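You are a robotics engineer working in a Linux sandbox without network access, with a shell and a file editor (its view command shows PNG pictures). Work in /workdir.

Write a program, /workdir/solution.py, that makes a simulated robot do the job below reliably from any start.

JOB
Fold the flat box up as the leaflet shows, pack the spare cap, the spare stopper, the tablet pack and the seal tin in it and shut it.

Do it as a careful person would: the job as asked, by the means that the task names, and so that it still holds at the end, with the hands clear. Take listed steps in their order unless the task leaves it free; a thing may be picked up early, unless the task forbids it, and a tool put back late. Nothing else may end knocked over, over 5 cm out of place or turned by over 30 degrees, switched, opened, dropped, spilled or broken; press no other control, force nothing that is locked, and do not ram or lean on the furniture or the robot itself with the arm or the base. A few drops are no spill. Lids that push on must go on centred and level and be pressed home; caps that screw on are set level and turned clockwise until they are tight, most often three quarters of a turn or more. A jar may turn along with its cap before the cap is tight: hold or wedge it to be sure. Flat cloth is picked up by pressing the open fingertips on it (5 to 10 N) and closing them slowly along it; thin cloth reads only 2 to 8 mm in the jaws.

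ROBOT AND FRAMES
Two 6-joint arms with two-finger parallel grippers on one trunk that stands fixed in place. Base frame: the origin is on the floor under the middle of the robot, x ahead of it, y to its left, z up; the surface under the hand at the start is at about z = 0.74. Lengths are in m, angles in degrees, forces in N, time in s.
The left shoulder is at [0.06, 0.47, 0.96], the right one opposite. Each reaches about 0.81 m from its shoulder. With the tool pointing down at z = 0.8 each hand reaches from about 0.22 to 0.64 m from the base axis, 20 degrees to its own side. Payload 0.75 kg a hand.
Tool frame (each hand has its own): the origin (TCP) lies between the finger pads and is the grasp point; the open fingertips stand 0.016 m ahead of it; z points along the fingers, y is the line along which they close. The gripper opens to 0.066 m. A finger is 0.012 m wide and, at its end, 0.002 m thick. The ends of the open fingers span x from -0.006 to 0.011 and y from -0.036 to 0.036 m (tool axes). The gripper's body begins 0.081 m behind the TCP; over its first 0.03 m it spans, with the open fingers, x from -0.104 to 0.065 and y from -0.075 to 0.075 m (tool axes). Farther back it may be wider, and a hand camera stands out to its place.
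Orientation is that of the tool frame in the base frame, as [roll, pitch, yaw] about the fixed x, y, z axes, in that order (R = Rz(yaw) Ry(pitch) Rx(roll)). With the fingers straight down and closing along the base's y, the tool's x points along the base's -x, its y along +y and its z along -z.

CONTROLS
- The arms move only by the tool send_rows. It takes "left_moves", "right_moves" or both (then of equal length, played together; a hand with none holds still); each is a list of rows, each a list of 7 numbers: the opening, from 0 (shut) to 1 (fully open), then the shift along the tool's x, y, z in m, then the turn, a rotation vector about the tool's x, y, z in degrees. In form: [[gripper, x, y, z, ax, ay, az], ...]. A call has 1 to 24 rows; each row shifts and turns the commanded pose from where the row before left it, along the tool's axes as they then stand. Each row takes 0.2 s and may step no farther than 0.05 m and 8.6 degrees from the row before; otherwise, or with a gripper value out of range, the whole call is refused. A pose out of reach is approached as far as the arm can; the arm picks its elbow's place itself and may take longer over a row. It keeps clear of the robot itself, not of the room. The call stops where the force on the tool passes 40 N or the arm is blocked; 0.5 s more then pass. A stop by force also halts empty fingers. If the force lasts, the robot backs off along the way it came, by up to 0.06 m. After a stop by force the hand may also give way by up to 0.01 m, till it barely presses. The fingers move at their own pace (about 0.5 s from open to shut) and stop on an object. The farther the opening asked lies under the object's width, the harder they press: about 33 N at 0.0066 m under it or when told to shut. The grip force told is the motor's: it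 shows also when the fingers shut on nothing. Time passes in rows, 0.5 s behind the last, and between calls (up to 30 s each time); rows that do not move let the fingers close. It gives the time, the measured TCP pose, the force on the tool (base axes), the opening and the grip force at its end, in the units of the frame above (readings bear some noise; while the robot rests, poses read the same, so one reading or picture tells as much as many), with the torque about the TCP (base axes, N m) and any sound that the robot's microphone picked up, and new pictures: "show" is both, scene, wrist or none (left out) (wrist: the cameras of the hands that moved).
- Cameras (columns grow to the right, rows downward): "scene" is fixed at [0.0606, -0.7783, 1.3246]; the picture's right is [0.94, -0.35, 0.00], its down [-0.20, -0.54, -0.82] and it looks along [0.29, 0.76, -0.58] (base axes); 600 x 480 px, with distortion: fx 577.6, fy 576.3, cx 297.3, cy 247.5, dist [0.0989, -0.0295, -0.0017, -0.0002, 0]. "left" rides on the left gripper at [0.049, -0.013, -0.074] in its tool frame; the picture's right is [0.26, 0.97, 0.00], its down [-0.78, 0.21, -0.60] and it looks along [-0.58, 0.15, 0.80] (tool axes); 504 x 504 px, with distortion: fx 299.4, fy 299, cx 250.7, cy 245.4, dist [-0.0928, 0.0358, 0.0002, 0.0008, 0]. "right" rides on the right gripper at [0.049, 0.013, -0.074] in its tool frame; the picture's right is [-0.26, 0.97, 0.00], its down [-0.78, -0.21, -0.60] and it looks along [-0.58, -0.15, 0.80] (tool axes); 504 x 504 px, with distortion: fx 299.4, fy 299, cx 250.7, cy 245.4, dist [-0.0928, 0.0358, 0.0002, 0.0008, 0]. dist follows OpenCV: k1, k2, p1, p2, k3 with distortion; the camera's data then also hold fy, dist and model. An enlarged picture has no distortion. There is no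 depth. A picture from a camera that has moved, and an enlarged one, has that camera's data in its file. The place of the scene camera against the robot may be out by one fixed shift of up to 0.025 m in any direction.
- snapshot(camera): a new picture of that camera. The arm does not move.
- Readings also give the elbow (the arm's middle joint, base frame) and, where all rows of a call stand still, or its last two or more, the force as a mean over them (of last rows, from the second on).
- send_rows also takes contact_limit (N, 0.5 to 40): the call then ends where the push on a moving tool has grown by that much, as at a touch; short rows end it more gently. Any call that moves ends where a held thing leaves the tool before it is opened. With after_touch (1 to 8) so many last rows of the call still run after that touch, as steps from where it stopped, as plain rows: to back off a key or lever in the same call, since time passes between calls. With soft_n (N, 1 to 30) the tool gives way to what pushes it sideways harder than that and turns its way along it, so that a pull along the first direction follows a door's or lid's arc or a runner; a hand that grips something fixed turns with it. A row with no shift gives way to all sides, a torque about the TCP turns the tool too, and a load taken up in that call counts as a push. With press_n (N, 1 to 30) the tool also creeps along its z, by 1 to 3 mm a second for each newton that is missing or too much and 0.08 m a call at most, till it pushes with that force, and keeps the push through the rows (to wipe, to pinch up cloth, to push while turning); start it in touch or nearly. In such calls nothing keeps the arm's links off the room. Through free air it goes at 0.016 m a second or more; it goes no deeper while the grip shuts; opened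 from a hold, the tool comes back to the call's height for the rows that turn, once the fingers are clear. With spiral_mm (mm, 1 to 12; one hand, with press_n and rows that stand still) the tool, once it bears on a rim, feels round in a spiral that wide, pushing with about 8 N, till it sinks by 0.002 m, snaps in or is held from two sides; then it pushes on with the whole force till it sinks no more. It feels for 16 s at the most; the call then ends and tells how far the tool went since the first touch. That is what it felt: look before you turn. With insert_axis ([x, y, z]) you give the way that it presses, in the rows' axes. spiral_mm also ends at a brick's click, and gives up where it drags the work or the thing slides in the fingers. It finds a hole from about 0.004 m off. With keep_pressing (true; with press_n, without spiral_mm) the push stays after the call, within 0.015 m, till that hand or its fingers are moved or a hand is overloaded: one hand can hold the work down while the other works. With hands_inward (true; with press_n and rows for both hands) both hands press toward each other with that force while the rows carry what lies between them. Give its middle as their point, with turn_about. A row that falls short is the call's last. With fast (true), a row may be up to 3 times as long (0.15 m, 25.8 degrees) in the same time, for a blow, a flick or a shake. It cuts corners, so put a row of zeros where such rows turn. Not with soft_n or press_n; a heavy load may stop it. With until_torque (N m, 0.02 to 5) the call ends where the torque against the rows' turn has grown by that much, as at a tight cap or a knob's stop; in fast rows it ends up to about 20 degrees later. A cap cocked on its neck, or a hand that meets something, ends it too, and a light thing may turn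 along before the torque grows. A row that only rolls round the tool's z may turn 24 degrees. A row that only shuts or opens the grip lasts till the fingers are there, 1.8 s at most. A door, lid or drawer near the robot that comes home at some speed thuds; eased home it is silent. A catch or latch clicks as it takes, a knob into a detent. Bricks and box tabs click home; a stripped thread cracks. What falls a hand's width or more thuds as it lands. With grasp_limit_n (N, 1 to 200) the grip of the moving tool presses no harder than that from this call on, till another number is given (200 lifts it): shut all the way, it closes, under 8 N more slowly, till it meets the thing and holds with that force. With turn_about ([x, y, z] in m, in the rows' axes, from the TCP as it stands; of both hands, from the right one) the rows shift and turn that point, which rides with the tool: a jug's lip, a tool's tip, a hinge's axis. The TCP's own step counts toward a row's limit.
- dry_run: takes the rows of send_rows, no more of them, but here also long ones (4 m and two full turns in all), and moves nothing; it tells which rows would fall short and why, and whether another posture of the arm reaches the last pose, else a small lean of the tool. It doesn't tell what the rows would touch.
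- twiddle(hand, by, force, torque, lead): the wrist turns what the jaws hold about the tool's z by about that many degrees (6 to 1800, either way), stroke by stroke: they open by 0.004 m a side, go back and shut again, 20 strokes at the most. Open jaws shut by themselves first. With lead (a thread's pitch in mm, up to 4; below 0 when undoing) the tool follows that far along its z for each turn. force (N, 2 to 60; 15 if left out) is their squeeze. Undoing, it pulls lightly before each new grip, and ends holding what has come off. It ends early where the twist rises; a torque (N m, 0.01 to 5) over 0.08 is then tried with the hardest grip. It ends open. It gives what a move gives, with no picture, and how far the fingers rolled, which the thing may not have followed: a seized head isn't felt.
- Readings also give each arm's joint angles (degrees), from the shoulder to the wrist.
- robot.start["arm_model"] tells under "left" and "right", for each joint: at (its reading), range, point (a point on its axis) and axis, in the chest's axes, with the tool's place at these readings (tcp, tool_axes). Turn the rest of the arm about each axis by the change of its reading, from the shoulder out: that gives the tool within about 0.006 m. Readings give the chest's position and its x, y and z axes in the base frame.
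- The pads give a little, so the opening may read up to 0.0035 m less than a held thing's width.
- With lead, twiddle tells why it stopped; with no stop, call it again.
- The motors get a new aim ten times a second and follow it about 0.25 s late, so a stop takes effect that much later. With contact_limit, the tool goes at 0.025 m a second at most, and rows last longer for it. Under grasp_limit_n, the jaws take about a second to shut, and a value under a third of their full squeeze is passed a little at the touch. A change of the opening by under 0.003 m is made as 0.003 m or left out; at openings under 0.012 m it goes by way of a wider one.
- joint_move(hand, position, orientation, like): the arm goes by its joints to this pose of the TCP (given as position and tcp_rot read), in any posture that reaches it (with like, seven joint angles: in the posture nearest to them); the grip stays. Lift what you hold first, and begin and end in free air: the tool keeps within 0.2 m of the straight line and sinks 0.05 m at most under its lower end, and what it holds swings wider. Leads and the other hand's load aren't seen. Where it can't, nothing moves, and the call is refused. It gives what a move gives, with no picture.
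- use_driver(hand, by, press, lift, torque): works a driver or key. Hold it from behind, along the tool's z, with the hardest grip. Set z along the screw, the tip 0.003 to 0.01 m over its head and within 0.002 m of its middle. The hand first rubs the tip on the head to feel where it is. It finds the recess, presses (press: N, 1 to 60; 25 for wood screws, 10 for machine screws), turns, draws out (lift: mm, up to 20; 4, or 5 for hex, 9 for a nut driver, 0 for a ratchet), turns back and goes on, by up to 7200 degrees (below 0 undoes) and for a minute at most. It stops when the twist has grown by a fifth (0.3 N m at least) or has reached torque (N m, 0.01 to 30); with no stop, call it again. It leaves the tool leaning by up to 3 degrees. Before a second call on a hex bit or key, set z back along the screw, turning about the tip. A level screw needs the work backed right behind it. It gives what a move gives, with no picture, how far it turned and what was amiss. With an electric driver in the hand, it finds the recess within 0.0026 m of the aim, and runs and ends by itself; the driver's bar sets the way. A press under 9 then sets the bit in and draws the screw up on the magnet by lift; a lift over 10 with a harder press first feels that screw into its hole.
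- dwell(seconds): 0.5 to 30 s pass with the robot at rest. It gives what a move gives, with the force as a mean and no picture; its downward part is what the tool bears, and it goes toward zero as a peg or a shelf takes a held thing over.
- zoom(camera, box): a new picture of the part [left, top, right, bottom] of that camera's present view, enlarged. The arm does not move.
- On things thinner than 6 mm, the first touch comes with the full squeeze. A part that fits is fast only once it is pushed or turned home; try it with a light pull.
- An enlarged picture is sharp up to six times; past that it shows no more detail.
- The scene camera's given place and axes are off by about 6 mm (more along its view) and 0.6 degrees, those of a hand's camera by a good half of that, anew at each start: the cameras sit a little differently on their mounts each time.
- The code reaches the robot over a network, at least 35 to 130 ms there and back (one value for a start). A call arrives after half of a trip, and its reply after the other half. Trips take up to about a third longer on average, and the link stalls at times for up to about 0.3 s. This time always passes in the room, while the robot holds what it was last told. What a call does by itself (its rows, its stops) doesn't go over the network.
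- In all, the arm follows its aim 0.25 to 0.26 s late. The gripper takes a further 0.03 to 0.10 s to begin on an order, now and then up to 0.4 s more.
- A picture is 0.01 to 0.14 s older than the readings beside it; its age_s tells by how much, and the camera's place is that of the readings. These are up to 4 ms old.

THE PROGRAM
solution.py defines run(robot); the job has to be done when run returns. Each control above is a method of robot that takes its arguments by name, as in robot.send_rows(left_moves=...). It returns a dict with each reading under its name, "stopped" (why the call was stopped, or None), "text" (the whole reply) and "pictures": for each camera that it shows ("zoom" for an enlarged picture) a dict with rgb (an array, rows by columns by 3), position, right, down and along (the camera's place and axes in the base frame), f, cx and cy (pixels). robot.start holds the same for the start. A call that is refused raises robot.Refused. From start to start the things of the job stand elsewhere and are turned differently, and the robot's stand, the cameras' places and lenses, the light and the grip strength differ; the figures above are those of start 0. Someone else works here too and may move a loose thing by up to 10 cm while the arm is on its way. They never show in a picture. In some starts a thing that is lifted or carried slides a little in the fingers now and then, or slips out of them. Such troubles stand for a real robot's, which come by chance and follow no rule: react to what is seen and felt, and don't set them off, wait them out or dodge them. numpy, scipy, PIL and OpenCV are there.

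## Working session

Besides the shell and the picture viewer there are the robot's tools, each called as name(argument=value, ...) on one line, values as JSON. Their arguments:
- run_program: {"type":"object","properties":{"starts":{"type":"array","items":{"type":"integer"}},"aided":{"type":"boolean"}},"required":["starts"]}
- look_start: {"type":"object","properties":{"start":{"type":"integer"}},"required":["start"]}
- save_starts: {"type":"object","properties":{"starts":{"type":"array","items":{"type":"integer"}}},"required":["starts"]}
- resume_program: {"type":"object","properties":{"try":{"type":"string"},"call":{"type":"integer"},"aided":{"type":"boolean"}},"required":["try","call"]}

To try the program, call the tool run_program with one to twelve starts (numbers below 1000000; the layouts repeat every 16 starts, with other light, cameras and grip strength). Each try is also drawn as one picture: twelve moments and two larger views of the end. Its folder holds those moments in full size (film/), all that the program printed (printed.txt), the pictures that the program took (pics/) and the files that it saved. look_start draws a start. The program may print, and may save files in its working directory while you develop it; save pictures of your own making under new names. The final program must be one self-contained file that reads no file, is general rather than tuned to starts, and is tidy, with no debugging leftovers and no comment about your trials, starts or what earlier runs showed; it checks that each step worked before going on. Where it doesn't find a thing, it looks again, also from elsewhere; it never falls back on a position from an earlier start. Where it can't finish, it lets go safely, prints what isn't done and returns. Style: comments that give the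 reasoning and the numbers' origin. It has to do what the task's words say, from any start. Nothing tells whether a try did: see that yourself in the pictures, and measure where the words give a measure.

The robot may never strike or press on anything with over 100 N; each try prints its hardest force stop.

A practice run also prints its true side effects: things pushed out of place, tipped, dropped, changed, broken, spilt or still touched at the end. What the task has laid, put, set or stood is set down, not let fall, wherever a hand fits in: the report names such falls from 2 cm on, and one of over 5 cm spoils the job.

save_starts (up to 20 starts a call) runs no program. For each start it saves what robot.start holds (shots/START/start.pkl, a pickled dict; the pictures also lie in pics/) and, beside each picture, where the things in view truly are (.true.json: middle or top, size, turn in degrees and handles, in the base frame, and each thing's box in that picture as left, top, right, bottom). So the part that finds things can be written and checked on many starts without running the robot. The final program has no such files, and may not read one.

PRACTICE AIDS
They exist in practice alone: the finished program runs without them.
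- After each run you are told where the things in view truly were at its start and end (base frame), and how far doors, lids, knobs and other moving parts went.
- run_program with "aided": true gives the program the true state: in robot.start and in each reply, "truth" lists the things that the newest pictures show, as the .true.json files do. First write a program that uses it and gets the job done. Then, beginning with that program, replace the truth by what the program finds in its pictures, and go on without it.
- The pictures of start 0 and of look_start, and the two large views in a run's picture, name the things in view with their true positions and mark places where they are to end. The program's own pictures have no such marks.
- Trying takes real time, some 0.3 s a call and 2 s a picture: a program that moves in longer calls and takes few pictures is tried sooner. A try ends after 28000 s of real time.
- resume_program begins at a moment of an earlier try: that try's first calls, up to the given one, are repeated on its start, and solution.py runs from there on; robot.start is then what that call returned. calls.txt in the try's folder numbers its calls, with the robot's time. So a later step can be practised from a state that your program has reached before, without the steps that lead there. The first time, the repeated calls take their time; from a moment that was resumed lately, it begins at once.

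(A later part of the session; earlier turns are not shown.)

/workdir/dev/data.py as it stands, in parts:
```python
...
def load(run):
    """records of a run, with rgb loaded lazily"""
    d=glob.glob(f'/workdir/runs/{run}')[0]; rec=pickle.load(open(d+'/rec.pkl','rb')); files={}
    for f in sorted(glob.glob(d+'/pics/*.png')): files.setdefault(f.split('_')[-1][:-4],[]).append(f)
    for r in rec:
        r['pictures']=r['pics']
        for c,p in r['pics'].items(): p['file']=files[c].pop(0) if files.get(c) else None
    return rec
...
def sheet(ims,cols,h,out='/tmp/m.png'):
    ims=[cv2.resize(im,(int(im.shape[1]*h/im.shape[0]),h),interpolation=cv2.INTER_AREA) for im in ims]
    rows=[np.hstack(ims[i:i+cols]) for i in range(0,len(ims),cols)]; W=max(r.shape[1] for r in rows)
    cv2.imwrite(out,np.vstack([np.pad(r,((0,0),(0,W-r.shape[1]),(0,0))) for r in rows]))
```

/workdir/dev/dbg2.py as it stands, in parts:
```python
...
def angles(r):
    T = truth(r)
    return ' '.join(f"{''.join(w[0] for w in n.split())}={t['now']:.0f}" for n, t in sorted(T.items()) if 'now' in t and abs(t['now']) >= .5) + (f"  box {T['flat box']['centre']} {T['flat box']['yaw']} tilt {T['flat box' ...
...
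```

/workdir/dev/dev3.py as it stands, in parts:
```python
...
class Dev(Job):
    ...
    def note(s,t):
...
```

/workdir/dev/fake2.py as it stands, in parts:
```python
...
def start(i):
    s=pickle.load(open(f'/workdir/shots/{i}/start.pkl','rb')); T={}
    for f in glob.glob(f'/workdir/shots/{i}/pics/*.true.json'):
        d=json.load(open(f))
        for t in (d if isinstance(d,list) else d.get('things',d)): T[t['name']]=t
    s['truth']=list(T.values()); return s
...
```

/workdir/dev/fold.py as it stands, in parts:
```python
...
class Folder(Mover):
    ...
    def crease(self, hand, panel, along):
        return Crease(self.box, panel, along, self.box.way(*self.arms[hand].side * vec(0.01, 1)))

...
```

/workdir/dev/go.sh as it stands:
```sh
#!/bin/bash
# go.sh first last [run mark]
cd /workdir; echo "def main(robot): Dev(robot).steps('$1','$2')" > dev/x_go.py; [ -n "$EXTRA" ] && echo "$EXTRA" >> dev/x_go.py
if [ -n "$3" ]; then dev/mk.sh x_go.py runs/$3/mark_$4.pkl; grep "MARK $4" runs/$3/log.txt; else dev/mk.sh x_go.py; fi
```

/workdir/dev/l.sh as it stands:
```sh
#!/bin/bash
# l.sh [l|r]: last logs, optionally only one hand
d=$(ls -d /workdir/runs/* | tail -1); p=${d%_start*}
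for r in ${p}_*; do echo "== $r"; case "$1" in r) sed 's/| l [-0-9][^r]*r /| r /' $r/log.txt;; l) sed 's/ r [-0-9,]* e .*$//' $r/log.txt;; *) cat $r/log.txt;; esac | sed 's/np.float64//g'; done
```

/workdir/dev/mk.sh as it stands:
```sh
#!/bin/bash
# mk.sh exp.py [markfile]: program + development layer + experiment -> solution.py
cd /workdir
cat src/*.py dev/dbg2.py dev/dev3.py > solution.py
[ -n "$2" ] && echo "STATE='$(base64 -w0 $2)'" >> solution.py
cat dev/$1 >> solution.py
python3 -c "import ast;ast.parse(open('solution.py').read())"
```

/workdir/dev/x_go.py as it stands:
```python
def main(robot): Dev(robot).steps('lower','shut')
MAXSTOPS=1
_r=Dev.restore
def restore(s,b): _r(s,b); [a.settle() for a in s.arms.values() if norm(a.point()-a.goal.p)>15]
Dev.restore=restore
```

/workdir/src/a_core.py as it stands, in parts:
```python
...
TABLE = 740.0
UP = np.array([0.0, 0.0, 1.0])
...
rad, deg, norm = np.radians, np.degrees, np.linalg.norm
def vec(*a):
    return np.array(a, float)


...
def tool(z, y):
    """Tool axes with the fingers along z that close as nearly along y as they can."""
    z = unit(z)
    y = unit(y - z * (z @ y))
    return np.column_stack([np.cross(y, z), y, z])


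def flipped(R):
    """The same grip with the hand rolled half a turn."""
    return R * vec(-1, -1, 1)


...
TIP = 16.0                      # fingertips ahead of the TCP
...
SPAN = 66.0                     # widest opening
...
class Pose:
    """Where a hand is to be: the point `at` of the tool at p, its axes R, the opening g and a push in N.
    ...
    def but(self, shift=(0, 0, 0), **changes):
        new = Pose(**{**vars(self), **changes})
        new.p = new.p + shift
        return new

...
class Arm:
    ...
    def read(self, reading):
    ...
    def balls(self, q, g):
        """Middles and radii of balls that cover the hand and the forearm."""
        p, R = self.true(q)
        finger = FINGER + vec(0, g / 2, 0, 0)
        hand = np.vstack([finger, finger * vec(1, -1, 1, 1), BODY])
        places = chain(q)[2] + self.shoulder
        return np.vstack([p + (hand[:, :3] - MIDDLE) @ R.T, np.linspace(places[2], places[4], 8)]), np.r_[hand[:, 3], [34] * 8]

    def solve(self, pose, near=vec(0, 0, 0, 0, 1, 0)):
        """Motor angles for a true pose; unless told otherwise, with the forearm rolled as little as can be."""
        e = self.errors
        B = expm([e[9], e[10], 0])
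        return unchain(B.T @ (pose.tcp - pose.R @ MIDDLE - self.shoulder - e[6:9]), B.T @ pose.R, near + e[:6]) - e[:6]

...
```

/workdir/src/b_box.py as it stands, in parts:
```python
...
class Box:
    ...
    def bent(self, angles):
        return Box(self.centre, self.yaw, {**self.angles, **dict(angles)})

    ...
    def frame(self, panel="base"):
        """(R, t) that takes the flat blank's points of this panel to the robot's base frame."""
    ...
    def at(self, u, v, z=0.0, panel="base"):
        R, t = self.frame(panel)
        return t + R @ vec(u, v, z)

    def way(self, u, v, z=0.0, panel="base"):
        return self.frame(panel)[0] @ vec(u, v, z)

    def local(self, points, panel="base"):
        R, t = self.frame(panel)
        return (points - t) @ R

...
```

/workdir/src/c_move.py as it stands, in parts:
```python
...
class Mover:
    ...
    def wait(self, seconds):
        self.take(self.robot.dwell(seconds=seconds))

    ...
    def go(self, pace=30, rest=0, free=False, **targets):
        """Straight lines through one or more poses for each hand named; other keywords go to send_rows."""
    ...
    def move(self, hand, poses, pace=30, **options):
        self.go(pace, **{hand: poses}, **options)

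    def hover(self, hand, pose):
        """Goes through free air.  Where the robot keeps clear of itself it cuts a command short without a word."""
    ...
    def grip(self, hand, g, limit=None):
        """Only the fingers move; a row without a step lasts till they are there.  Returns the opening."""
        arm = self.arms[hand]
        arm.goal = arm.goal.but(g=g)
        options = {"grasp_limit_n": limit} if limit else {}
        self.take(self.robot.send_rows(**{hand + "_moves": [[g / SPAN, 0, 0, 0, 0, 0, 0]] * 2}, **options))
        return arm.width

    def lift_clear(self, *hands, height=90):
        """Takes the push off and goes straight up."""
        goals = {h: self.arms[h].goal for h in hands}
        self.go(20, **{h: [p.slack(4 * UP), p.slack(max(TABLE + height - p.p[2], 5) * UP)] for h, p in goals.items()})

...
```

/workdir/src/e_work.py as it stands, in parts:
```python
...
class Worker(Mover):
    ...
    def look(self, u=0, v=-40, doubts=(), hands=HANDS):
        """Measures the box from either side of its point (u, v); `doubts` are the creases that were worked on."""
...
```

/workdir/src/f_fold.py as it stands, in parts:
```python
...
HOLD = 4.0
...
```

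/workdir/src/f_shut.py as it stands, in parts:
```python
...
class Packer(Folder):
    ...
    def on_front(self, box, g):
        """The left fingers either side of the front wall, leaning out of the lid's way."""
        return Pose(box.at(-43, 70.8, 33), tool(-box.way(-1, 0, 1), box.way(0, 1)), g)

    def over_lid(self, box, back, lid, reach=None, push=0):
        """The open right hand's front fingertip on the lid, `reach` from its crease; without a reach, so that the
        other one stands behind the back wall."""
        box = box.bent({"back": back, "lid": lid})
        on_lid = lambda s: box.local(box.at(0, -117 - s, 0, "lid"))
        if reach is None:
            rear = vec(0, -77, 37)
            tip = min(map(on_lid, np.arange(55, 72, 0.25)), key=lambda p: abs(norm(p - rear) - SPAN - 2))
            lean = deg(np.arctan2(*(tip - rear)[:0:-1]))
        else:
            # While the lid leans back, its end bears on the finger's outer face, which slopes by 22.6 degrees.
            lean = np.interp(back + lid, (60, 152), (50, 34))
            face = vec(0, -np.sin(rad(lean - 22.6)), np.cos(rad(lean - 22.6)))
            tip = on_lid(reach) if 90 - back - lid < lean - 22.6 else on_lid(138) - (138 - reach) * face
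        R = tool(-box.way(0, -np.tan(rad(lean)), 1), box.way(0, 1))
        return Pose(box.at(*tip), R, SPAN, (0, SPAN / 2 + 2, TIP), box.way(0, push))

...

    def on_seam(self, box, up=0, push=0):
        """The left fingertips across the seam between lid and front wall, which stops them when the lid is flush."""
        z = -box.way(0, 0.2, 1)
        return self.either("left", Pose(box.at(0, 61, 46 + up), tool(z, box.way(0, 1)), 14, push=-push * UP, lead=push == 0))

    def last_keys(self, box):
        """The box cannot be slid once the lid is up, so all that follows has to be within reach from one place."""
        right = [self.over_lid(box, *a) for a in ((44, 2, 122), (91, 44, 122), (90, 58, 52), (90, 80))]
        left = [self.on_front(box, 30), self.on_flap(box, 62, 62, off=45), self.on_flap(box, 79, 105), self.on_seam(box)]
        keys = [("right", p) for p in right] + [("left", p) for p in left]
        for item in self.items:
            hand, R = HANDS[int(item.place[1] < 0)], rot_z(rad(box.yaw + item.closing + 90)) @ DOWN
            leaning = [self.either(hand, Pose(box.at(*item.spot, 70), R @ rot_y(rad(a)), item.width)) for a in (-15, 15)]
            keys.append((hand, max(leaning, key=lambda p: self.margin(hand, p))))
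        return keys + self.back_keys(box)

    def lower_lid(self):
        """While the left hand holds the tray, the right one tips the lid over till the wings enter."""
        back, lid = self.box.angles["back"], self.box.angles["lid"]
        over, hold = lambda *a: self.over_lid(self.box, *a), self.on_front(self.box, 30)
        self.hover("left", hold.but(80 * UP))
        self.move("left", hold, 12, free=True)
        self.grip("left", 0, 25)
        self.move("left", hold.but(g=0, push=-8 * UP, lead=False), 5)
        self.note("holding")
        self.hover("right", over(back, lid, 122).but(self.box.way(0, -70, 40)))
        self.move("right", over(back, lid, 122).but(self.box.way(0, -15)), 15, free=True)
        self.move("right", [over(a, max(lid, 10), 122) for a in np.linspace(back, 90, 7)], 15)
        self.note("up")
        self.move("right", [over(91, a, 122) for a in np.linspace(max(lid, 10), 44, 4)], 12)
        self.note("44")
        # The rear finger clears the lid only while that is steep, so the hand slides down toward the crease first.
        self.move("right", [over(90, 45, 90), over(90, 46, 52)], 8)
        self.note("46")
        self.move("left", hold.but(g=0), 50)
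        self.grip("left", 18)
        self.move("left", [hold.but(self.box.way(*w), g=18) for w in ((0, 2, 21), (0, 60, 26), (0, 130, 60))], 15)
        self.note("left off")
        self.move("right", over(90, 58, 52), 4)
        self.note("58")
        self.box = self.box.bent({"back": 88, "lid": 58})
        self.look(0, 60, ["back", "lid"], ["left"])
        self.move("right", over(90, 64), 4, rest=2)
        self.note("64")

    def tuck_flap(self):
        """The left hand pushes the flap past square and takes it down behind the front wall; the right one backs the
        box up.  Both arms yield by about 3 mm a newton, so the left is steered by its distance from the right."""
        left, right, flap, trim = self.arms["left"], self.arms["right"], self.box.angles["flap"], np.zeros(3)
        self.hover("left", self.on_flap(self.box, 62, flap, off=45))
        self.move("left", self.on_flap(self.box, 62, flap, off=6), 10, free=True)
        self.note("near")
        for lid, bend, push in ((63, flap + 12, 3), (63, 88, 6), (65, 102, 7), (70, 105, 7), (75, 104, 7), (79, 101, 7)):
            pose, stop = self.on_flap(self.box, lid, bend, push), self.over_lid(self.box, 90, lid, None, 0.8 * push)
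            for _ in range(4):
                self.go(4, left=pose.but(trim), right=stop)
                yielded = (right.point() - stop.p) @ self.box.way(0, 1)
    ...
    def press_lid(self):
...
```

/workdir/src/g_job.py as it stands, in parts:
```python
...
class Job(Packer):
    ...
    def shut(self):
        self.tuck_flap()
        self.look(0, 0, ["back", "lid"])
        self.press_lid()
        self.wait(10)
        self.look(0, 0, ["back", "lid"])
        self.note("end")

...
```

```bash
cd /workdir; cat runs/057_start4/log.txt | sed 's/np.float64//g' | cut -c1-220; ls runs/048_start4 runs/057_start4; ls runs/048_start4/film
```

```text
== lower
600 holding | front=90 top=83 inner=98 back=43 flap=67 sideN=89 frontEN=90 backEN=86 wingN=98 sideF=88 frontEF=90 backEF=86 wingF=101 | d 1,-2 -0 | l -45,70,32 e -2,-1,-1 F -0,-1,6 w8
603 up | back=91 lid=9 | d 1,-2 -0 | l -45,70,32 e -2,-1,-1 F -0,-0,6 w8
604 44 | lid=43 | d 1,-2 -0 | l -45,70,32 e -2,-1,-1 F -0,-0,6 w8 r 5,9,134 e 5,-2,2 F -9,-10,2 w64
605 46 | backEN=90 backEF=90 | d 1,-2 -0 | l -45,70,32 e -2,-1,-1 F 1,0,7 w8 r 3,-36,88 e 3,2,6 F 4,3,2 w65
608 left off |  | d 1,-2 -0 | l -42,198,94 e 1,-2,1 F 3,-7,-5 w19 r 3,-37,86 e 3,1,5 F 4,2,2 w65
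609 58 | lid=55 | d 1,-2 -0 | l -43,200,95 e -0,-1,2 F 4,-2,-4 w19 r 3,-30,77 e 3,1,4 F -8,-8,3 w65
612 LOOK [404.8  41.8] 0.4 back=91 lid=54 backEN=86(90) backEF=87(90)
613 64 | lid=56 | d 2,8 -0 | r 5,-20,76 e 5,-0,3 F -7,-9,3 w65
MARK lower 613
== shut
615 near | flap=82 | d 2,9 -0 | l -1,71,99 e -1,2,-2 F -7,5,5 w0 r 5,-19,76 e 5,0,3 F -4,-6,2 w65
616 (63, 81, 1, array([ 0.8,  2.1, -0.8])) | lid=59 flap=100 | d 1,7 -0 | l -1,62,92 e -1,-1,1 F -5,6,4 w0 r 2,-19,75 e 2,1,1 F 10,7,-2 w64
617 (63, 81, 1, array([ 0.6,  2. , -0.7])) |  | d 1,7 -0 | l -1,62,92 e -1,-2,1 F -3,6,4 w0 r 2,-19,75 e 2,1,1 F 10,8,-3 w64
618 (63, 81, 1, array([1.5, 1.5, 0.3])) |  | d 1,7 -0 | l -2,62,91 e -2,-3,1 F -5,4,3 w0 r 2,-19,75 e 2,1,2 F 9,7,-2 w64
619 (63, 81, 1, array([1.2, 0.5, 0.1])) | flap=98 | d 1,7 -0 | l -1,63,91 e -3,-3,1 F -7,6,4 w0 r 2,-19,75 e 2,1,2 F 9,6,-2 w64
620 (63, 88, 4, array([ 1.5,  3.8, -1.5])) | lid=61 flap=103 | d 1,7 -0 | l -2,60,91 e -4,-4,2 F -4,7,3 w0 r 0,-16,76 e 0,4,2 F 7,4,-2 w64
621 (63, 88, 4, array([ 1.3,  4.2, -1. ])) |  | d 1,7 -0 | l -1,60,90 e -5,-7,3 F -4,5,4 w0 r -0,-16,76 e -0,4,2 F 7,3,-2 w64
622 (63, 88, 5, array([ 1.7,  3.5, -0.4])) | flap=102 | d 1,7 -0 | l -2,62,90 e -7,-9,3 F -2,2,4 w0 r -1,-15,76 e -1,5,2 F 9,5,-2 w64
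623 (63, 88, 5, array([ 1.3,  2.5, -0.2])) | flap=98 | d 1,7 -0 | l -1,63,90 e -7,-10,3 F -0,1,2 w0 r -1,-15,76 e -1,5,2 F 8,5,-2 w64
624 (65, 102, 8, array([0.5, 2.2, 0.2])) | flap=105 | d 1,7 -0 | l -1,62,82 e -8,-9,3 F -6,7,4 w0 r -3,-11,77 e -3,8,5 F -8,-11,3 w65
625 (65, 102, 8, array([0.4, 2.4, 0.3])) |  | d 1,7 -0 | l -0,62,82 e -8,-10,2 F 2,2,1 w0 r -3,-11,77 e -3,8,5 F -7,-10,4 w65
626 (65, 102, 8, array([1.2, 2.1, 1. ])) |  | d 1,7 -0 | l -1,63,82 e -9,-12,2 F 3,-1,-2 w0 r -3,-11,77 e -3,8,5 F -8,-10,2 w65
627 (65, 102, 8, array([0.5, 1. , 0.4])) | flap=103 | d 1,7 -0 | l -1,64,82 e -9,-12,2 F 4,-3,-6 w0 r -3,-11,77 e -3,8,5 F -6,-10,3 w65
628 (70, 105, 8, array([-0.5,  0.1, -1.9])) | lid=64 | d 1,7 -0 | l 0,67,73 e -8,-11,4 F -0,2,3 w0 r -3,-8,73 e -3,8,6 F -7,-12,3 w65
629 (75, 104, 9, array([ 0.4,  1.1, -0.1])) | lid=67 flap=100 | d 1,8 -0 | l -0,69,59 e -9,-11,3 F 1,2,2 w0 r -2,-4,71 e -2,9,9 F -8,-12,3 w65
630 (79, 101, 10, array([1. , 1.6, 0.2])) | lid=71 | d 1,9 -0 | l -1,72,49 e -10,-11,3 F -1,2,3 w0 r -3,-2,67 e -3,10,9 F -7,-12,3 w65
631 in | back=87 lid=75 flap=76 | d 1,9 -0 | l -1,82,52 e -1,0,-2 F 7,-3,-9 w0 r -2,-4,65 e -2,8,9 F -9,-9,5 w65
633 off | back=75 lid=54 flap=54 backEF=88 | d 2,10 -0 | l -0,111,94 e -0,-1,0 F 7,-2,-6 w0 r 2,-25,107 e 2,2,-0 F 10,10,-4 w65
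636 LOOK [406.9  53.4] 0.5 back=58(51) lid=31(42) flap=69(54) backEN=86(89)
640 pressed | back=51 lid=42 backEF=86 | d -1,-0 -0 | l -2,61,48 e -2,0,2 F 2,-2,18 w14
645 LOOK [406.2  43.6] 0.4 back=67(51) lid=27(42) flap=69(54) backEN=86(89) POSE OFF [ 0.1 -9.2] 0.1
645 end |  | d -0,9 -0 | 
MARK shut 645
runs/048_start4:
calls.txt
film
film.png
log.txt
mark_ajar.pkl
pics
printed.txt
rec.pkl
solution.py

runs/057_start4:
calls.txt
film
film.png
log.txt
looks.pkl
mark_lower.pkl
mark_shut.pkl
pics
printed.txt
rec.pkl
solution.py
00_696s.png
01_696s.png
02_696s.png
03_696s.png
04_696s.png
05_734s.png
06_734s.png
07_787s.png
08_787s.png
09_794s.png
10_794s.png
11_794s.png
```

```bash
cd /workdir
python3 - <<'E'
import re
s=open('src/f_shut.py').read()
a=s.index('    def over_lid('); b=s.index('    def last_keys(')
s=s[:a]+'''    def on_lid(self, box, back, lid, reach=122):
        """The open right hand's front fingertip on the lid, `reach` from its crease."""
        box = box.bent({"back": back, "lid": lid})
        # While the lid leans back, its end bears on the finger's outer face, which slopes by 22.6 degrees.
        lean = np.interp(back + lid, (60, 152), (50, 34))
        face = box.way(0, -np.sin(rad(lean - 22.6)), np.cos(rad(lean - 22.6)))
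        tip = box.at(0, -117 - reach, 0, "lid") if 90 - back - lid < lean - 22.6 else box.at(0, -255, 0, "lid") - (138 - reach) * face
        return Pose(tip, tool(-box.way(0, -np.tan(rad(lean)), 1), box.way(0, 1)), SPAN, (0, SPAN / 2 + 2, TIP))

    def on_corner(self, box, lid, press=4.5, push=0):
        """The right hand's front fingertip on the lid, its rear one behind the back wall.

        The front one slides toward the crease as the lid goes down; its friction then keeps the box from sliding away.
        """
        front = box.bent({"back": 90, "lid": lid}).at(0, -117 - np.interp(lid, (46, 70), (55, 50)), 0, "lid")
        span = front - box.at(0, np.interp(lid, (46, 66), (-81, -76.5)), 37)
        g = norm(span) - 1
        return Pose(front, tool(np.cross(span, box.way(1, 0)), span), g, (0, g / 2 + 1, TIP), box.way(0, push, -press))

    def on_flap(self, box, place, lean=67, press=0, push=0):
        """The left hand's upper fingertip at a place; the lower one stands 14.2 mm behind it.

        When that one meets the front wall, the flap is bent just far enough to pass inside, however the soft arms yield.
        """
        R, g = tool(-box.way(0, np.tan(rad(lean)), 1), box.way(0, -1)), 14.2 / np.cos(rad(lean)) - 2
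        return Pose(place, R, g, (0, g / 2 + 2, TIP), box.way(0, -push, -press))

'''+s[b:]
a=s.index('    def on_seam(') if '    def on_seam(' in s else None
a=s.index('        right = [self.over_lid('); b=s.index('        keys = [("right", p) for p in right]')
s=s[:a]+'''        right = [self.on_lid(box, 44, 2), self.on_lid(box, 91, 44), self.on_corner(box, 46), self.on_corner(box, 92)]
        left = [self.on_front(box, 30), self.on_flap(box, box.at(0, 105, 115)), self.on_flap(box, box.at(0, 62, 51), 62)]
'''+s[b:]
a=s.index('    def lower_lid(')
s=s[:a]+'''    def lower_lid(self):
        """While the left hand holds the tray, the right one tips the lid over till the wings enter."""
        back, lid = self.box.angles["back"], self.box.angles["lid"]
        on_lid, hold = lambda *a: self.on_lid(self.box, *a), self.on_front(self.box, 30)
        self.hover("left", hold.but(80 * UP))
        self.move("left", hold, 12, free=True)
        self.grip("left", 0, 25)
        self.move("left", hold.but(g=0, push=-8 * UP, lead=False), 5)
        self.note("holding")
        self.hover("right", on_lid(back, lid).but(self.box.way(0, -70, 40)))
        self.move("right", on_lid(back, lid).but(self.box.way(0, -15)), 15, free=True)
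        self.move("right", [on_lid(a, np.clip(lid, 10, 44)) for a in np.linspace(back, 90, 7)], 15)
        self.note("up")
        self.move("right", [on_lid(91, a) for a in np.linspace(np.clip(lid, 10, 44), 44, 4)], 12)
        self.note("44")
        self.move("right", [on_lid(90, 45, 90), on_lid(90, 46, 55).but(push=-3 * UP), self.on_corner(self.box, 47)], 8)
        self.note("46")
        self.move("left", hold.but(g=0), 50)
        self.grip("left", 18)
        self.move("left", [hold.but(self.box.way(*w), g=18) for w in ((0, 2, 21), (0, 60, 26), (0, 130, 60))], 15)
        self.note("left off")
        self.move("right", [self.on_corner(self.box, a) for a in (53, 60, 67)], 3, rest=2)
        self.note("67")
        self.box = self.box.bent({"back": 90, "lid": 67})
        self.look(0, 60, ["lid"], ["left"])

    def tuck_flap(self):
        """The left hand pushes the flap in and takes it down behind the front wall, while the right one backs the box up."""
        box = self.box
        left, right = lambda *a: self.on_flap(box, *a), lambda *a: self.on_corner(box, *a)
        touch, out = box.at(0, -254.9 - 22, 0, "flap"), box.way(0, 0, -1, "flap")
        self.hover("left", left(touch + 45 * out))
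        self.move("left", left(touch + 6 * out), 10, free=True)
        self.note("near")
        self.move("left", left(touch - out, 67, 1), 3)
        self.note("touch")
        self.go(3, left=left(box.at(0, 66, 72), 67, 3, 4), right=right(69, 3, 4))
        self.note("half")
        self.go(3, rest=1, left=left(box.at(0, 62, 67), 67, 3.5, 10), right=right(71, 2, 10))
        self.note("clamped")
        self.go(3, rest=1, left=left(box.at(0, 62, 51), 62, 5, 10), right=right(79, 3, 10))
        self.note("down")
        self.go(3, left=[left(box.at(0, 64, 51), 62, 2, 4), left(box.at(0, 76, 54), 62)], right=[right(80, 5, 4), right(81, 6)])
        self.note("in")
        self.move("left", left(box.at(0, 110, 90), 62))
        self.move("right", [right(86, 10), right(92, 14)], 3)
        self.wait(HOLD)
        self.note("pressed")
        self.move("right", right(90, 0).but(box.way(0, -4, 6)), 4)
        self.lift_clear("right")
        self.note("off")
        self.box = box.bent({"back": 88, "lid": 94, "flap": 85})
'''
open('src/f_shut.py','w').write(s)
s=open('src/g_job.py').read()
s=s.replace('''        self.look(0, 0, ["back", "lid"])
        self.press_lid()
''','')
open('src/g_job.py','w').write(s)
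E
cat dev/t_keys.py dev/data.py dev/fake2.py
```

```text
"""margins of the last keys over box places"""
from data import *
st=pickle.load(open('/workdir/shots/4/start.pkl','rb'))
class R: start=st
j=Dev(R()); j.restore(open('/workdir/runs/053_start4/mark_flap.pkl','rb').read())
for a in j.arms.values(): a.errors=a.errors*0
A=j.box.bent(LATCHED).bent({'flap':62}).angles
for y in (-20,10,40,70):
    print(y,[ (lambda M:f"{M.min():.0f}@{M.argmin()}")(np.array([j.margin(h,p) for h,p in j.last_keys(Box((x,y),0,A))])) for x in (340,370,400,430,460)])
b=Box((400,10),0,A)
for i,(h,p) in enumerate(j.last_keys(b)): print(i,h,b.local(p.p),deg(j.arms[h].solve(p)).round(),round(j.margin(h,p)))
arm=j.arms['left']; q=arm.solve(j.on_front(b,10)); P,r=arm.balls(q,10)
for lid in (30,36,44,48,52):
    B=b.bent({'back':91,'lid':lid}); k=P[:,2]>TABLE+62; print(lid,(B.distance(P)-r)[k].min().round())
import sys,pickle,glob,cv2,numpy as np,os
sys.path.insert(0,'/workdir')
import solution as S
from solution import *
def load(run):
    """records of a run, with rgb loaded lazily"""
    d=glob.glob(f'/workdir/runs/{run}')[0]; rec=pickle.load(open(d+'/rec.pkl','rb')); files={}
    for f in sorted(glob.glob(d+'/pics/*.png')): files.setdefault(f.split('_')[-1][:-4],[]).append(f)
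    for r in rec:
        r['pictures']=r['pics']
        for c,p in r['pics'].items(): p['file']=files[c].pop(0) if files.get(c) else None
    return rec
def shot(r,c): p=r['pics'][c]; return {**p,'rgb':cv2.imread(p['file'])[...,::-1]}
def overlay(pic,rgb,box,scale=1):
    im=cv2.resize(np.ascontiguousarray(rgb[...,::-1]),None,fx=scale,fy=scale,interpolation=cv2.INTER_CUBIC); P,A,_,B=box.contours(pic.eye)
    for u,b in zip((pic.pixels(P)+.5)*scale-.5,B):
        if abs(u).max()<3000: cv2.circle(im,(int(u[0]*16),int(u[1]*16)),12,(0,255,0) if b else (0,0,255),-1,cv2.LINE_AA,4)
    return im
def sheet(ims,cols,h,out='/tmp/m.png'):
    ims=[cv2.resize(im,(int(im.shape[1]*h/im.shape[0]),h),interpolation=cv2.INTER_AREA) for im in ims]
    rows=[np.hstack(ims[i:i+cols]) for i in range(0,len(ims),cols)]; W=max(r.shape[1] for r in rows)
    cv2.imwrite(out,np.vstack([np.pad(r,((0,0),(0,W-r.shape[1]),(0,0))) for r in rows]))
import sys,pickle,os
os.chdir('/tmp'); sys.path.insert(0,'/workdir')
import solution as S, json, glob
def start(i):
    s=pickle.load(open(f'/workdir/shots/{i}/start.pkl','rb')); T={}
    for f in glob.glob(f'/workdir/shots/{i}/pics/*.true.json'):
        d=json.load(open(f))
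        for t in (d if isinstance(d,list) else d.get('things',d)): T[t['name']]=t
    s['truth']=list(T.values()); return s
def play(s,paths,rest=0,**kw):
    for h,p in paths.items(): s.arms[h].aim=s.arms[h].q=p[-1][0]; s.arms[h].goal=p[-1][1]
S.Mover.play=play
S.log=lambda *a:print(*a) if not isinstance(a[0],int) else 0
for i in map(int,sys.argv[1:]):
    class R: start=start(i); Refused=Exception
    print('start',i); S.run(R())
```

```bash
cd /workdir; dev/go.sh lower shut 056_start4 fill; cd dev; python3 t_keys.py; cat > t2.py <<'E'
from data import *
st=pickle.load(open('/workdir/shots/4/start.pkl','rb'))
class R: start=st
j=Dev(R()); j.restore(open('/workdir/runs/056_start4/mark_fill.pkl','rb').read())
b=j.box; print(b.centre,b.yaw)
L=j.arms['left']
for v,z,l in((105,115,67),(74,82,67),(62,67,67),(62,51,62),(110,90,62)):
    p=j.on_flap(b,b.at(0,v,z),l); q=L.solve(p); P,r=L.balls(q,p.g)
    print(deg(q).round(),deg(L.solve(p.but(R=flipped(p.R)))).round(),round(p.g,1),'lower',b.local(p.tcp+p.R@vec(0,-p.g/2,TIP)),'low',(P[:,2]-r).min()-TABLE)
for lid in (46,60,70,92):
    p=j.on_corner(b,lid); print(lid,deg(j.arms['right'].solve(p)).round(),round(p.g),b.local(p.p),b.local(p.tcp+p.R@vec(0,-p.g/2,TIP)),b.frame()[0].T@p.R[:,2])
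print(deg(j.arms['right'].solve(j.on_lid(b,90,46,55))).round())
E
python3 t2.py
```

```text
MARK fill 596
-20 ['-16@4', '14@4', '44@4', '35@10', '2@10']
10 ['-16@4', '14@4', '44@4', '39@8', '14@8']
40 ['-16@4', '14@4', '38@8', '14@8', '-36@8']
70 ['-16@4', '14@4', '8@8', '-36@8', '-48@3']
0 right [   0.  -194.5  115.3] [ 16.  24. 119.  74.  50. -42.] 79
1 right [  0.   11.9 131.7] [44. 35. 86. 42. 40. 16.] 68
2 right [  0.  -35.6  83.7] [ 38.  36. 100.  73.  36. -22.] 60
3 right [  0.  -24.1  44.2] [49. 46. 70.  6. 58. 47.] 72
4 left [-43.   70.8  33. ] [ -69.   37.  104.   70.   45. -124.] 44
5 left [  0. 105. 115.] [ -24.   33.  116.  -98.   58. -124.] 84
6 left [ 0. 62. 51.] [ -31.   43.  109. -102.   51. -122.] 90
7 right [-38. -29.  70.] [ 61.  41.  74. -15.  59.  68.] 77
8 right [ 40. -28.  70.] [ 46.  49.  59.  12.  62. -48.] 55
9 left [-36.  26.  70.] [-51.  36.  83. -12.  49.  46.] 87
10 left [36. 28. 70.] [-45.  45.  66. -12.  58.  50.] 67
11 right [   0.  -265.3   21. ] [ 23.  27. 116.  33.  35.  -4.] 57
12 right [   0.  -298.1   82.8] [ 18.  16. 117.  27.  44.  -1.] 76
13 right [   0.  -207.6  138. ] [ 46.  33.  78. -15.  87.  49.] 83
14 right [   0.  -246.7   21.4] [ 19.  28. 118.  67.  41. -36.] 70
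15 right [  0.  -44.1 165.1] [43. 27. 84. 40. 47. 21.] 81
16 left [ 0.  -5.   5.3] [ -47.   47.   81.  -34.   35. -112.] 59
30 2.0
36 2.0
44 2.0
48 -1.0
52 -4.0
[404.   41.5 740. ] 0.36273697894565493
[ -20.   33.  118.  -92.   61. -123.] [-22.  28. 116. -89.  60.  49.] 34.3 lower [  0.  119.2  81.5] low 61.54015176195628
[ -25.   39.  114.  -97.   59. -120.] [-27.  34. 112. -95.  57.  53.] 34.3 lower [-0.  88.2 48.5] low 28.54015176195776
[ -27.   42.  112. -100.   59. -118.] [-28.  37. 110. -97.  57.  55.] 34.3 lower [-0.  76.2 33.5] low 13.540151761958441
[ -28.   42.  111.  -97.   54. -121.] [-29.  38. 109. -94.  52.  53.] 28.2 lower [-0.  76.2 24.3] low 11.551024586967856
[ -21.   33.  117.  -89.   57. -124.] [-23.  30. 115. -87.  55.  49.] 28.2 lower [ -0.  124.2  63.3] low 50.551024586965355
46 [ 41.  40.  93.  67.  35. -17.] 64 [  0.  -35.6  83.7] [ -0. -81.  37.] [-0.   0.7 -0.7]
60 [44. 41. 86. 44. 36.  7.] 58 [  0.  -29.7  71.7] [ -0.  -77.8  37. ] [ 0.   0.6 -0.8]
70 [46. 43. 80. 28. 41. 23.] 54 [  0.  -27.6  62.9] [ -0.  -76.5  37. ] [ 0.   0.5 -0.9]
92 [52. 52. 58.  3. 64. 46.] 52 [ -0.  -24.1  44.2] [ -0.  -76.5  37. ] [ 0.   0.1 -1. ]
[43. 39. 89. 46. 36.  4.]
```

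```bash
cd /workdir; python3 - <<'E'
s=open('src/f_shut.py').read()
s=s.replace('''box.way(0, -1)), 14.2 / np.cos(rad(lean)) - 2
        return Pose(place, R, g, (0, g / 2 + 2, TIP),''','''box.way(0, 1)), 14.2 / np.cos(rad(lean)) - 2
        return Pose(place, R, g, (0, -g / 2 - 2, TIP),''')
open('src/f_shut.py','w').write(s)
E
EXTRA="MAXSTOPS=0" dev/go.sh lower shut 056_start4 fill
```

```text
MARK fill 596
```

resume_program(try="056_start4", call=596, aided=true)

```text
start 4: the program ran to its end; ended at 1545 s after 32 calls; force stops 0; side effects: none; picture: runs/058_start4/film.png
truly, at the start (base frame, m): flat box middle [0.441, 0.005, 0.741], turned -173.0 degrees; spare cap middle [0.39, 0.353, 0.752], turned 129.0 degrees; flat box inside top [0.442, 0.003, 0.743], turned -173.0 degrees; spare stopper middle [0.501, 0.221, 0.753], turned 144.0 degrees; tablet pack middle [0.339, -0.312, 0.75], turned -94.0 degrees; seal tin middle [0.435, -0.375, 0.749], turned -31.0 degrees; flat box wall top middle [0.426, 0.125, 0.741], turned to -0.0 degrees (shut 90.0, open 0.0); flat box inner wall middle [0.423, 0.149, 0.741], turned to 0.0 degrees (shut 90.0, open 0.0); flat box front wall middle [0.429, 0.1, 0.741], turned to -0.0 degrees (shut 90.0, open 0.0); flat box right front ear middle [0.317, 0.088, 0.741], turned to -0.0 degrees (shut 90.0, open 0.0); flat box right back ear middle [0.341, -0.103, 0.741], turned to 0.0 degrees (shut 90.0, open 0.0); flat box left front ear middle [0.541, 0.116, 0.741], turned to -0.0 degrees (shut 90.0, open 0.0); flat box right side middle [0.329, -0.009, 0.741], turned to 0.0 degrees (shut 90.0, open 0.0); flat box right lid wing middle [0.363, -0.195, 0.741], turned to 0.0 degrees (shut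 90.0, open 0.0); flat box back wall middle [0.453, -0.09, 0.741], turned to -0.0 degrees (shut 90.0, open 0.0); flat box left side middle [0.554, 0.019, 0.741], turned to 0.0 degrees (shut 90.0, open 0.0)
truly, at the end (base frame, m): flat box inside top [0.403, 0.041, 0.743], turned -179.0 degrees; flat box wall top middle [0.402, 0.113, 0.785], turned to 81.4 degrees (shut 90.0, open 0.0); flat box back wall middle [0.405, -0.033, 0.763], turned to 87.3 degrees (shut 90.0, open 0.0); flat box front wall middle [0.402, 0.117, 0.763], turned to 89.4 degrees (shut 90.0, open 0.0); flat box inner wall middle [0.402, 0.11, 0.764], turned to 97.6 degrees (shut 90.0, open 0.0); flat box lid flap middle [0.402, 0.105, 0.761], turned to 84.2 degrees (shut 90.0, open 0.0); flat box lid middle [0.403, 0.035, 0.781], turned to 95.4 degrees (shut 90.0, open 0.0); flat box right lid wing middle [0.318, 0.035, 0.765], turned to 97.1 degrees (shut 90.0, open 0.0); flat box right side middle [0.312, 0.04, 0.763], turned to 89.7 degrees (shut 90.0, open 0.0); flat box left lid wing middle [0.487, 0.039, 0.765], turned to 100.1 degrees (shut 90.0, open 0.0); flat box left side middle [0.495, 0.044, 0.763], turned to 89.7 degrees (shut 90.0, open 0.0); box leaflet middle [0.779, -0.178, 0.873], turned -103.0 degrees
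truly, parts that move: flat box wall top turns from 90 (shut) to 0 (open) degrees: -0 at the start, -0 to 82.8 on the way, 81.4 at the end; flat box inner wall turns from 90 (shut) to 0 (open) degrees: 0 at the start, 0 to 97.7 on the way, 97.6 at the end; flat box front wall turns from 90 (shut) to 0 (open) degrees: -0 at the start, -0 to 90.5 on the way, 89.4 at the end; flat box right front ear turns from 90 (shut) to 0 (open) degrees: -0 at the start, -0 to -0 on the way, -0 at the end; flat box right back ear turns from 90 (shut) to 0 (open) degrees: 0 at the start, 0 to 90.1 on the way, 89.5 at the end; flat box left front ear turns from 90 (shut) to 0 (open) degrees: -0 at the start, -0 to 90.9 on the way, 89.5 at the end; flat box right side turns from 90 (shut) to 0 (open) degrees: 0 at the start, 0 to 89.7 on the way, 89.7 at the end; flat box right lid wing turns from 90 (shut) to 0 (open) degrees: 0 at the start, 0 to 99.3 on the way, 97.1 at the end
```

```bash
cd /workdir; dev/l.sh
```

```text
== /workdir/runs/058_start4
== lower
600 holding | front=90 top=83 inner=98 back=43 flap=67 sideN=89 frontEN=90 backEN=86 wingN=98 sideF=88 frontEF=90 backEF=86 wingF=101 | d 0,-2 -0 | l -45,70,32 e -2,-1,-1 F 1,-3,5 w8
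603 up | back=91 lid=9 | d 0,-1 -0 | l -46,70,32 e -3,-1,-1 F 1,-2,5 w8
604 44 | lid=43 | d 0,-1 -0 | l -46,70,32 e -3,-1,-1 F 0,-1,5 w8 r 4,9,133 e 4,-2,1 F -8,-9,2 w64
605 46 | lid=48 backEN=90 backEF=90 | d 0,-1 -0 | l -46,70,32 e -3,-1,-1 F 1,-1,4 w8 r -0,-36,80 e -0,-1,-3 F 2,2,4 w65
608 left off | flap=63 | d 1,-2 1 | l -42,199,95 e 1,-2,2 F 3,-6,-6 w19 r 1,-38,79 e 1,-3,-4 F 1,-1,4 w65
609 67 | lid=68 | d 2,0 1 | l -42,199,96 e 1,-2,3 F 2,-6,-5 w19 r 1,-31,62 e 1,-3,-3 F -6,-7,4 w55
612 LOOK [406.   41.2] 1.3 lid=70 flap=69(63) backEN=86(90) backEF=87(90)
MARK lower 612
== shut
614 near | lid=70 | d 0,1 0 | l -2,77,78 e -2,1,-2 F -6,4,5 w34 r -1,-30,61 e 2,-3,-4 F -2,-4,4 w55
615 touch | flap=74 | d 0,1 0 | l -0,72,72 e -0,2,-2 F -5,5,5 w34 r -1,-30,61 e 1,-3,-4 F -3,-3,3 w55
616 half | lid=72 flap=92 | d -1,1 0 | l -3,65,68 e -3,-1,-4 F -5,6,6 w34 r -2,-26,62 e -2,2,-2 F -7,-11,4 w55
617 clamped | flap=104 | d 0,-0 0 | l -3,61,63 e -3,-1,-4 F -5,13,5 w34 r -1,-25,61 e -1,3,-1 F -9,-17,2 w56
618 down | lid=78 flap=108 | d 0,1 0 tilt 1 | l -3,62,45 e -3,-0,-6 F -2,10,-5 w28 r -1,-22,57 e -1,4,2 F -9,-19,4 w54
619 in | back=87 lid=89 flap=89 | d -1,3 0 | l -1,75,54 e -1,-1,-0 F 6,-4,-8 w28 r -3,-24,50 e -3,1,-4 F -7,-7,4 w54
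622 pressed | lid=95 flap=84 | d -1,2 0 | l 1,110,91 e 1,0,1 F 5,-3,-6 w28 r -2,-23,44 e -2,1,-1 F -6,-8,17 w51
624 off |  | d -2,-0 0 | l 0,110,91 e 0,0,1 F 5,-1,-5 w28 r -1,-27,88 e -1,1,-2 F -1,1,-5 w51
628 LOOK [403.9  42.8] 1.3 back=88 lid=95 backEN=86(90)
628 end |  | d 0,-2 -0 | 
MARK shut 628
```

```bash
cd /workdir; ls runs/058_start4/pics | tail -4; cd dev; python3 - <<'E'
from data import *
f=sorted(glob.glob('/workdir/runs/058_start4/pics/*.png'))
sheet([cv2.imread(x) for x in f[-3:]],3,504)
E
```

```text
700_left.json
700_left.png
700_right.json
700_right.png
```

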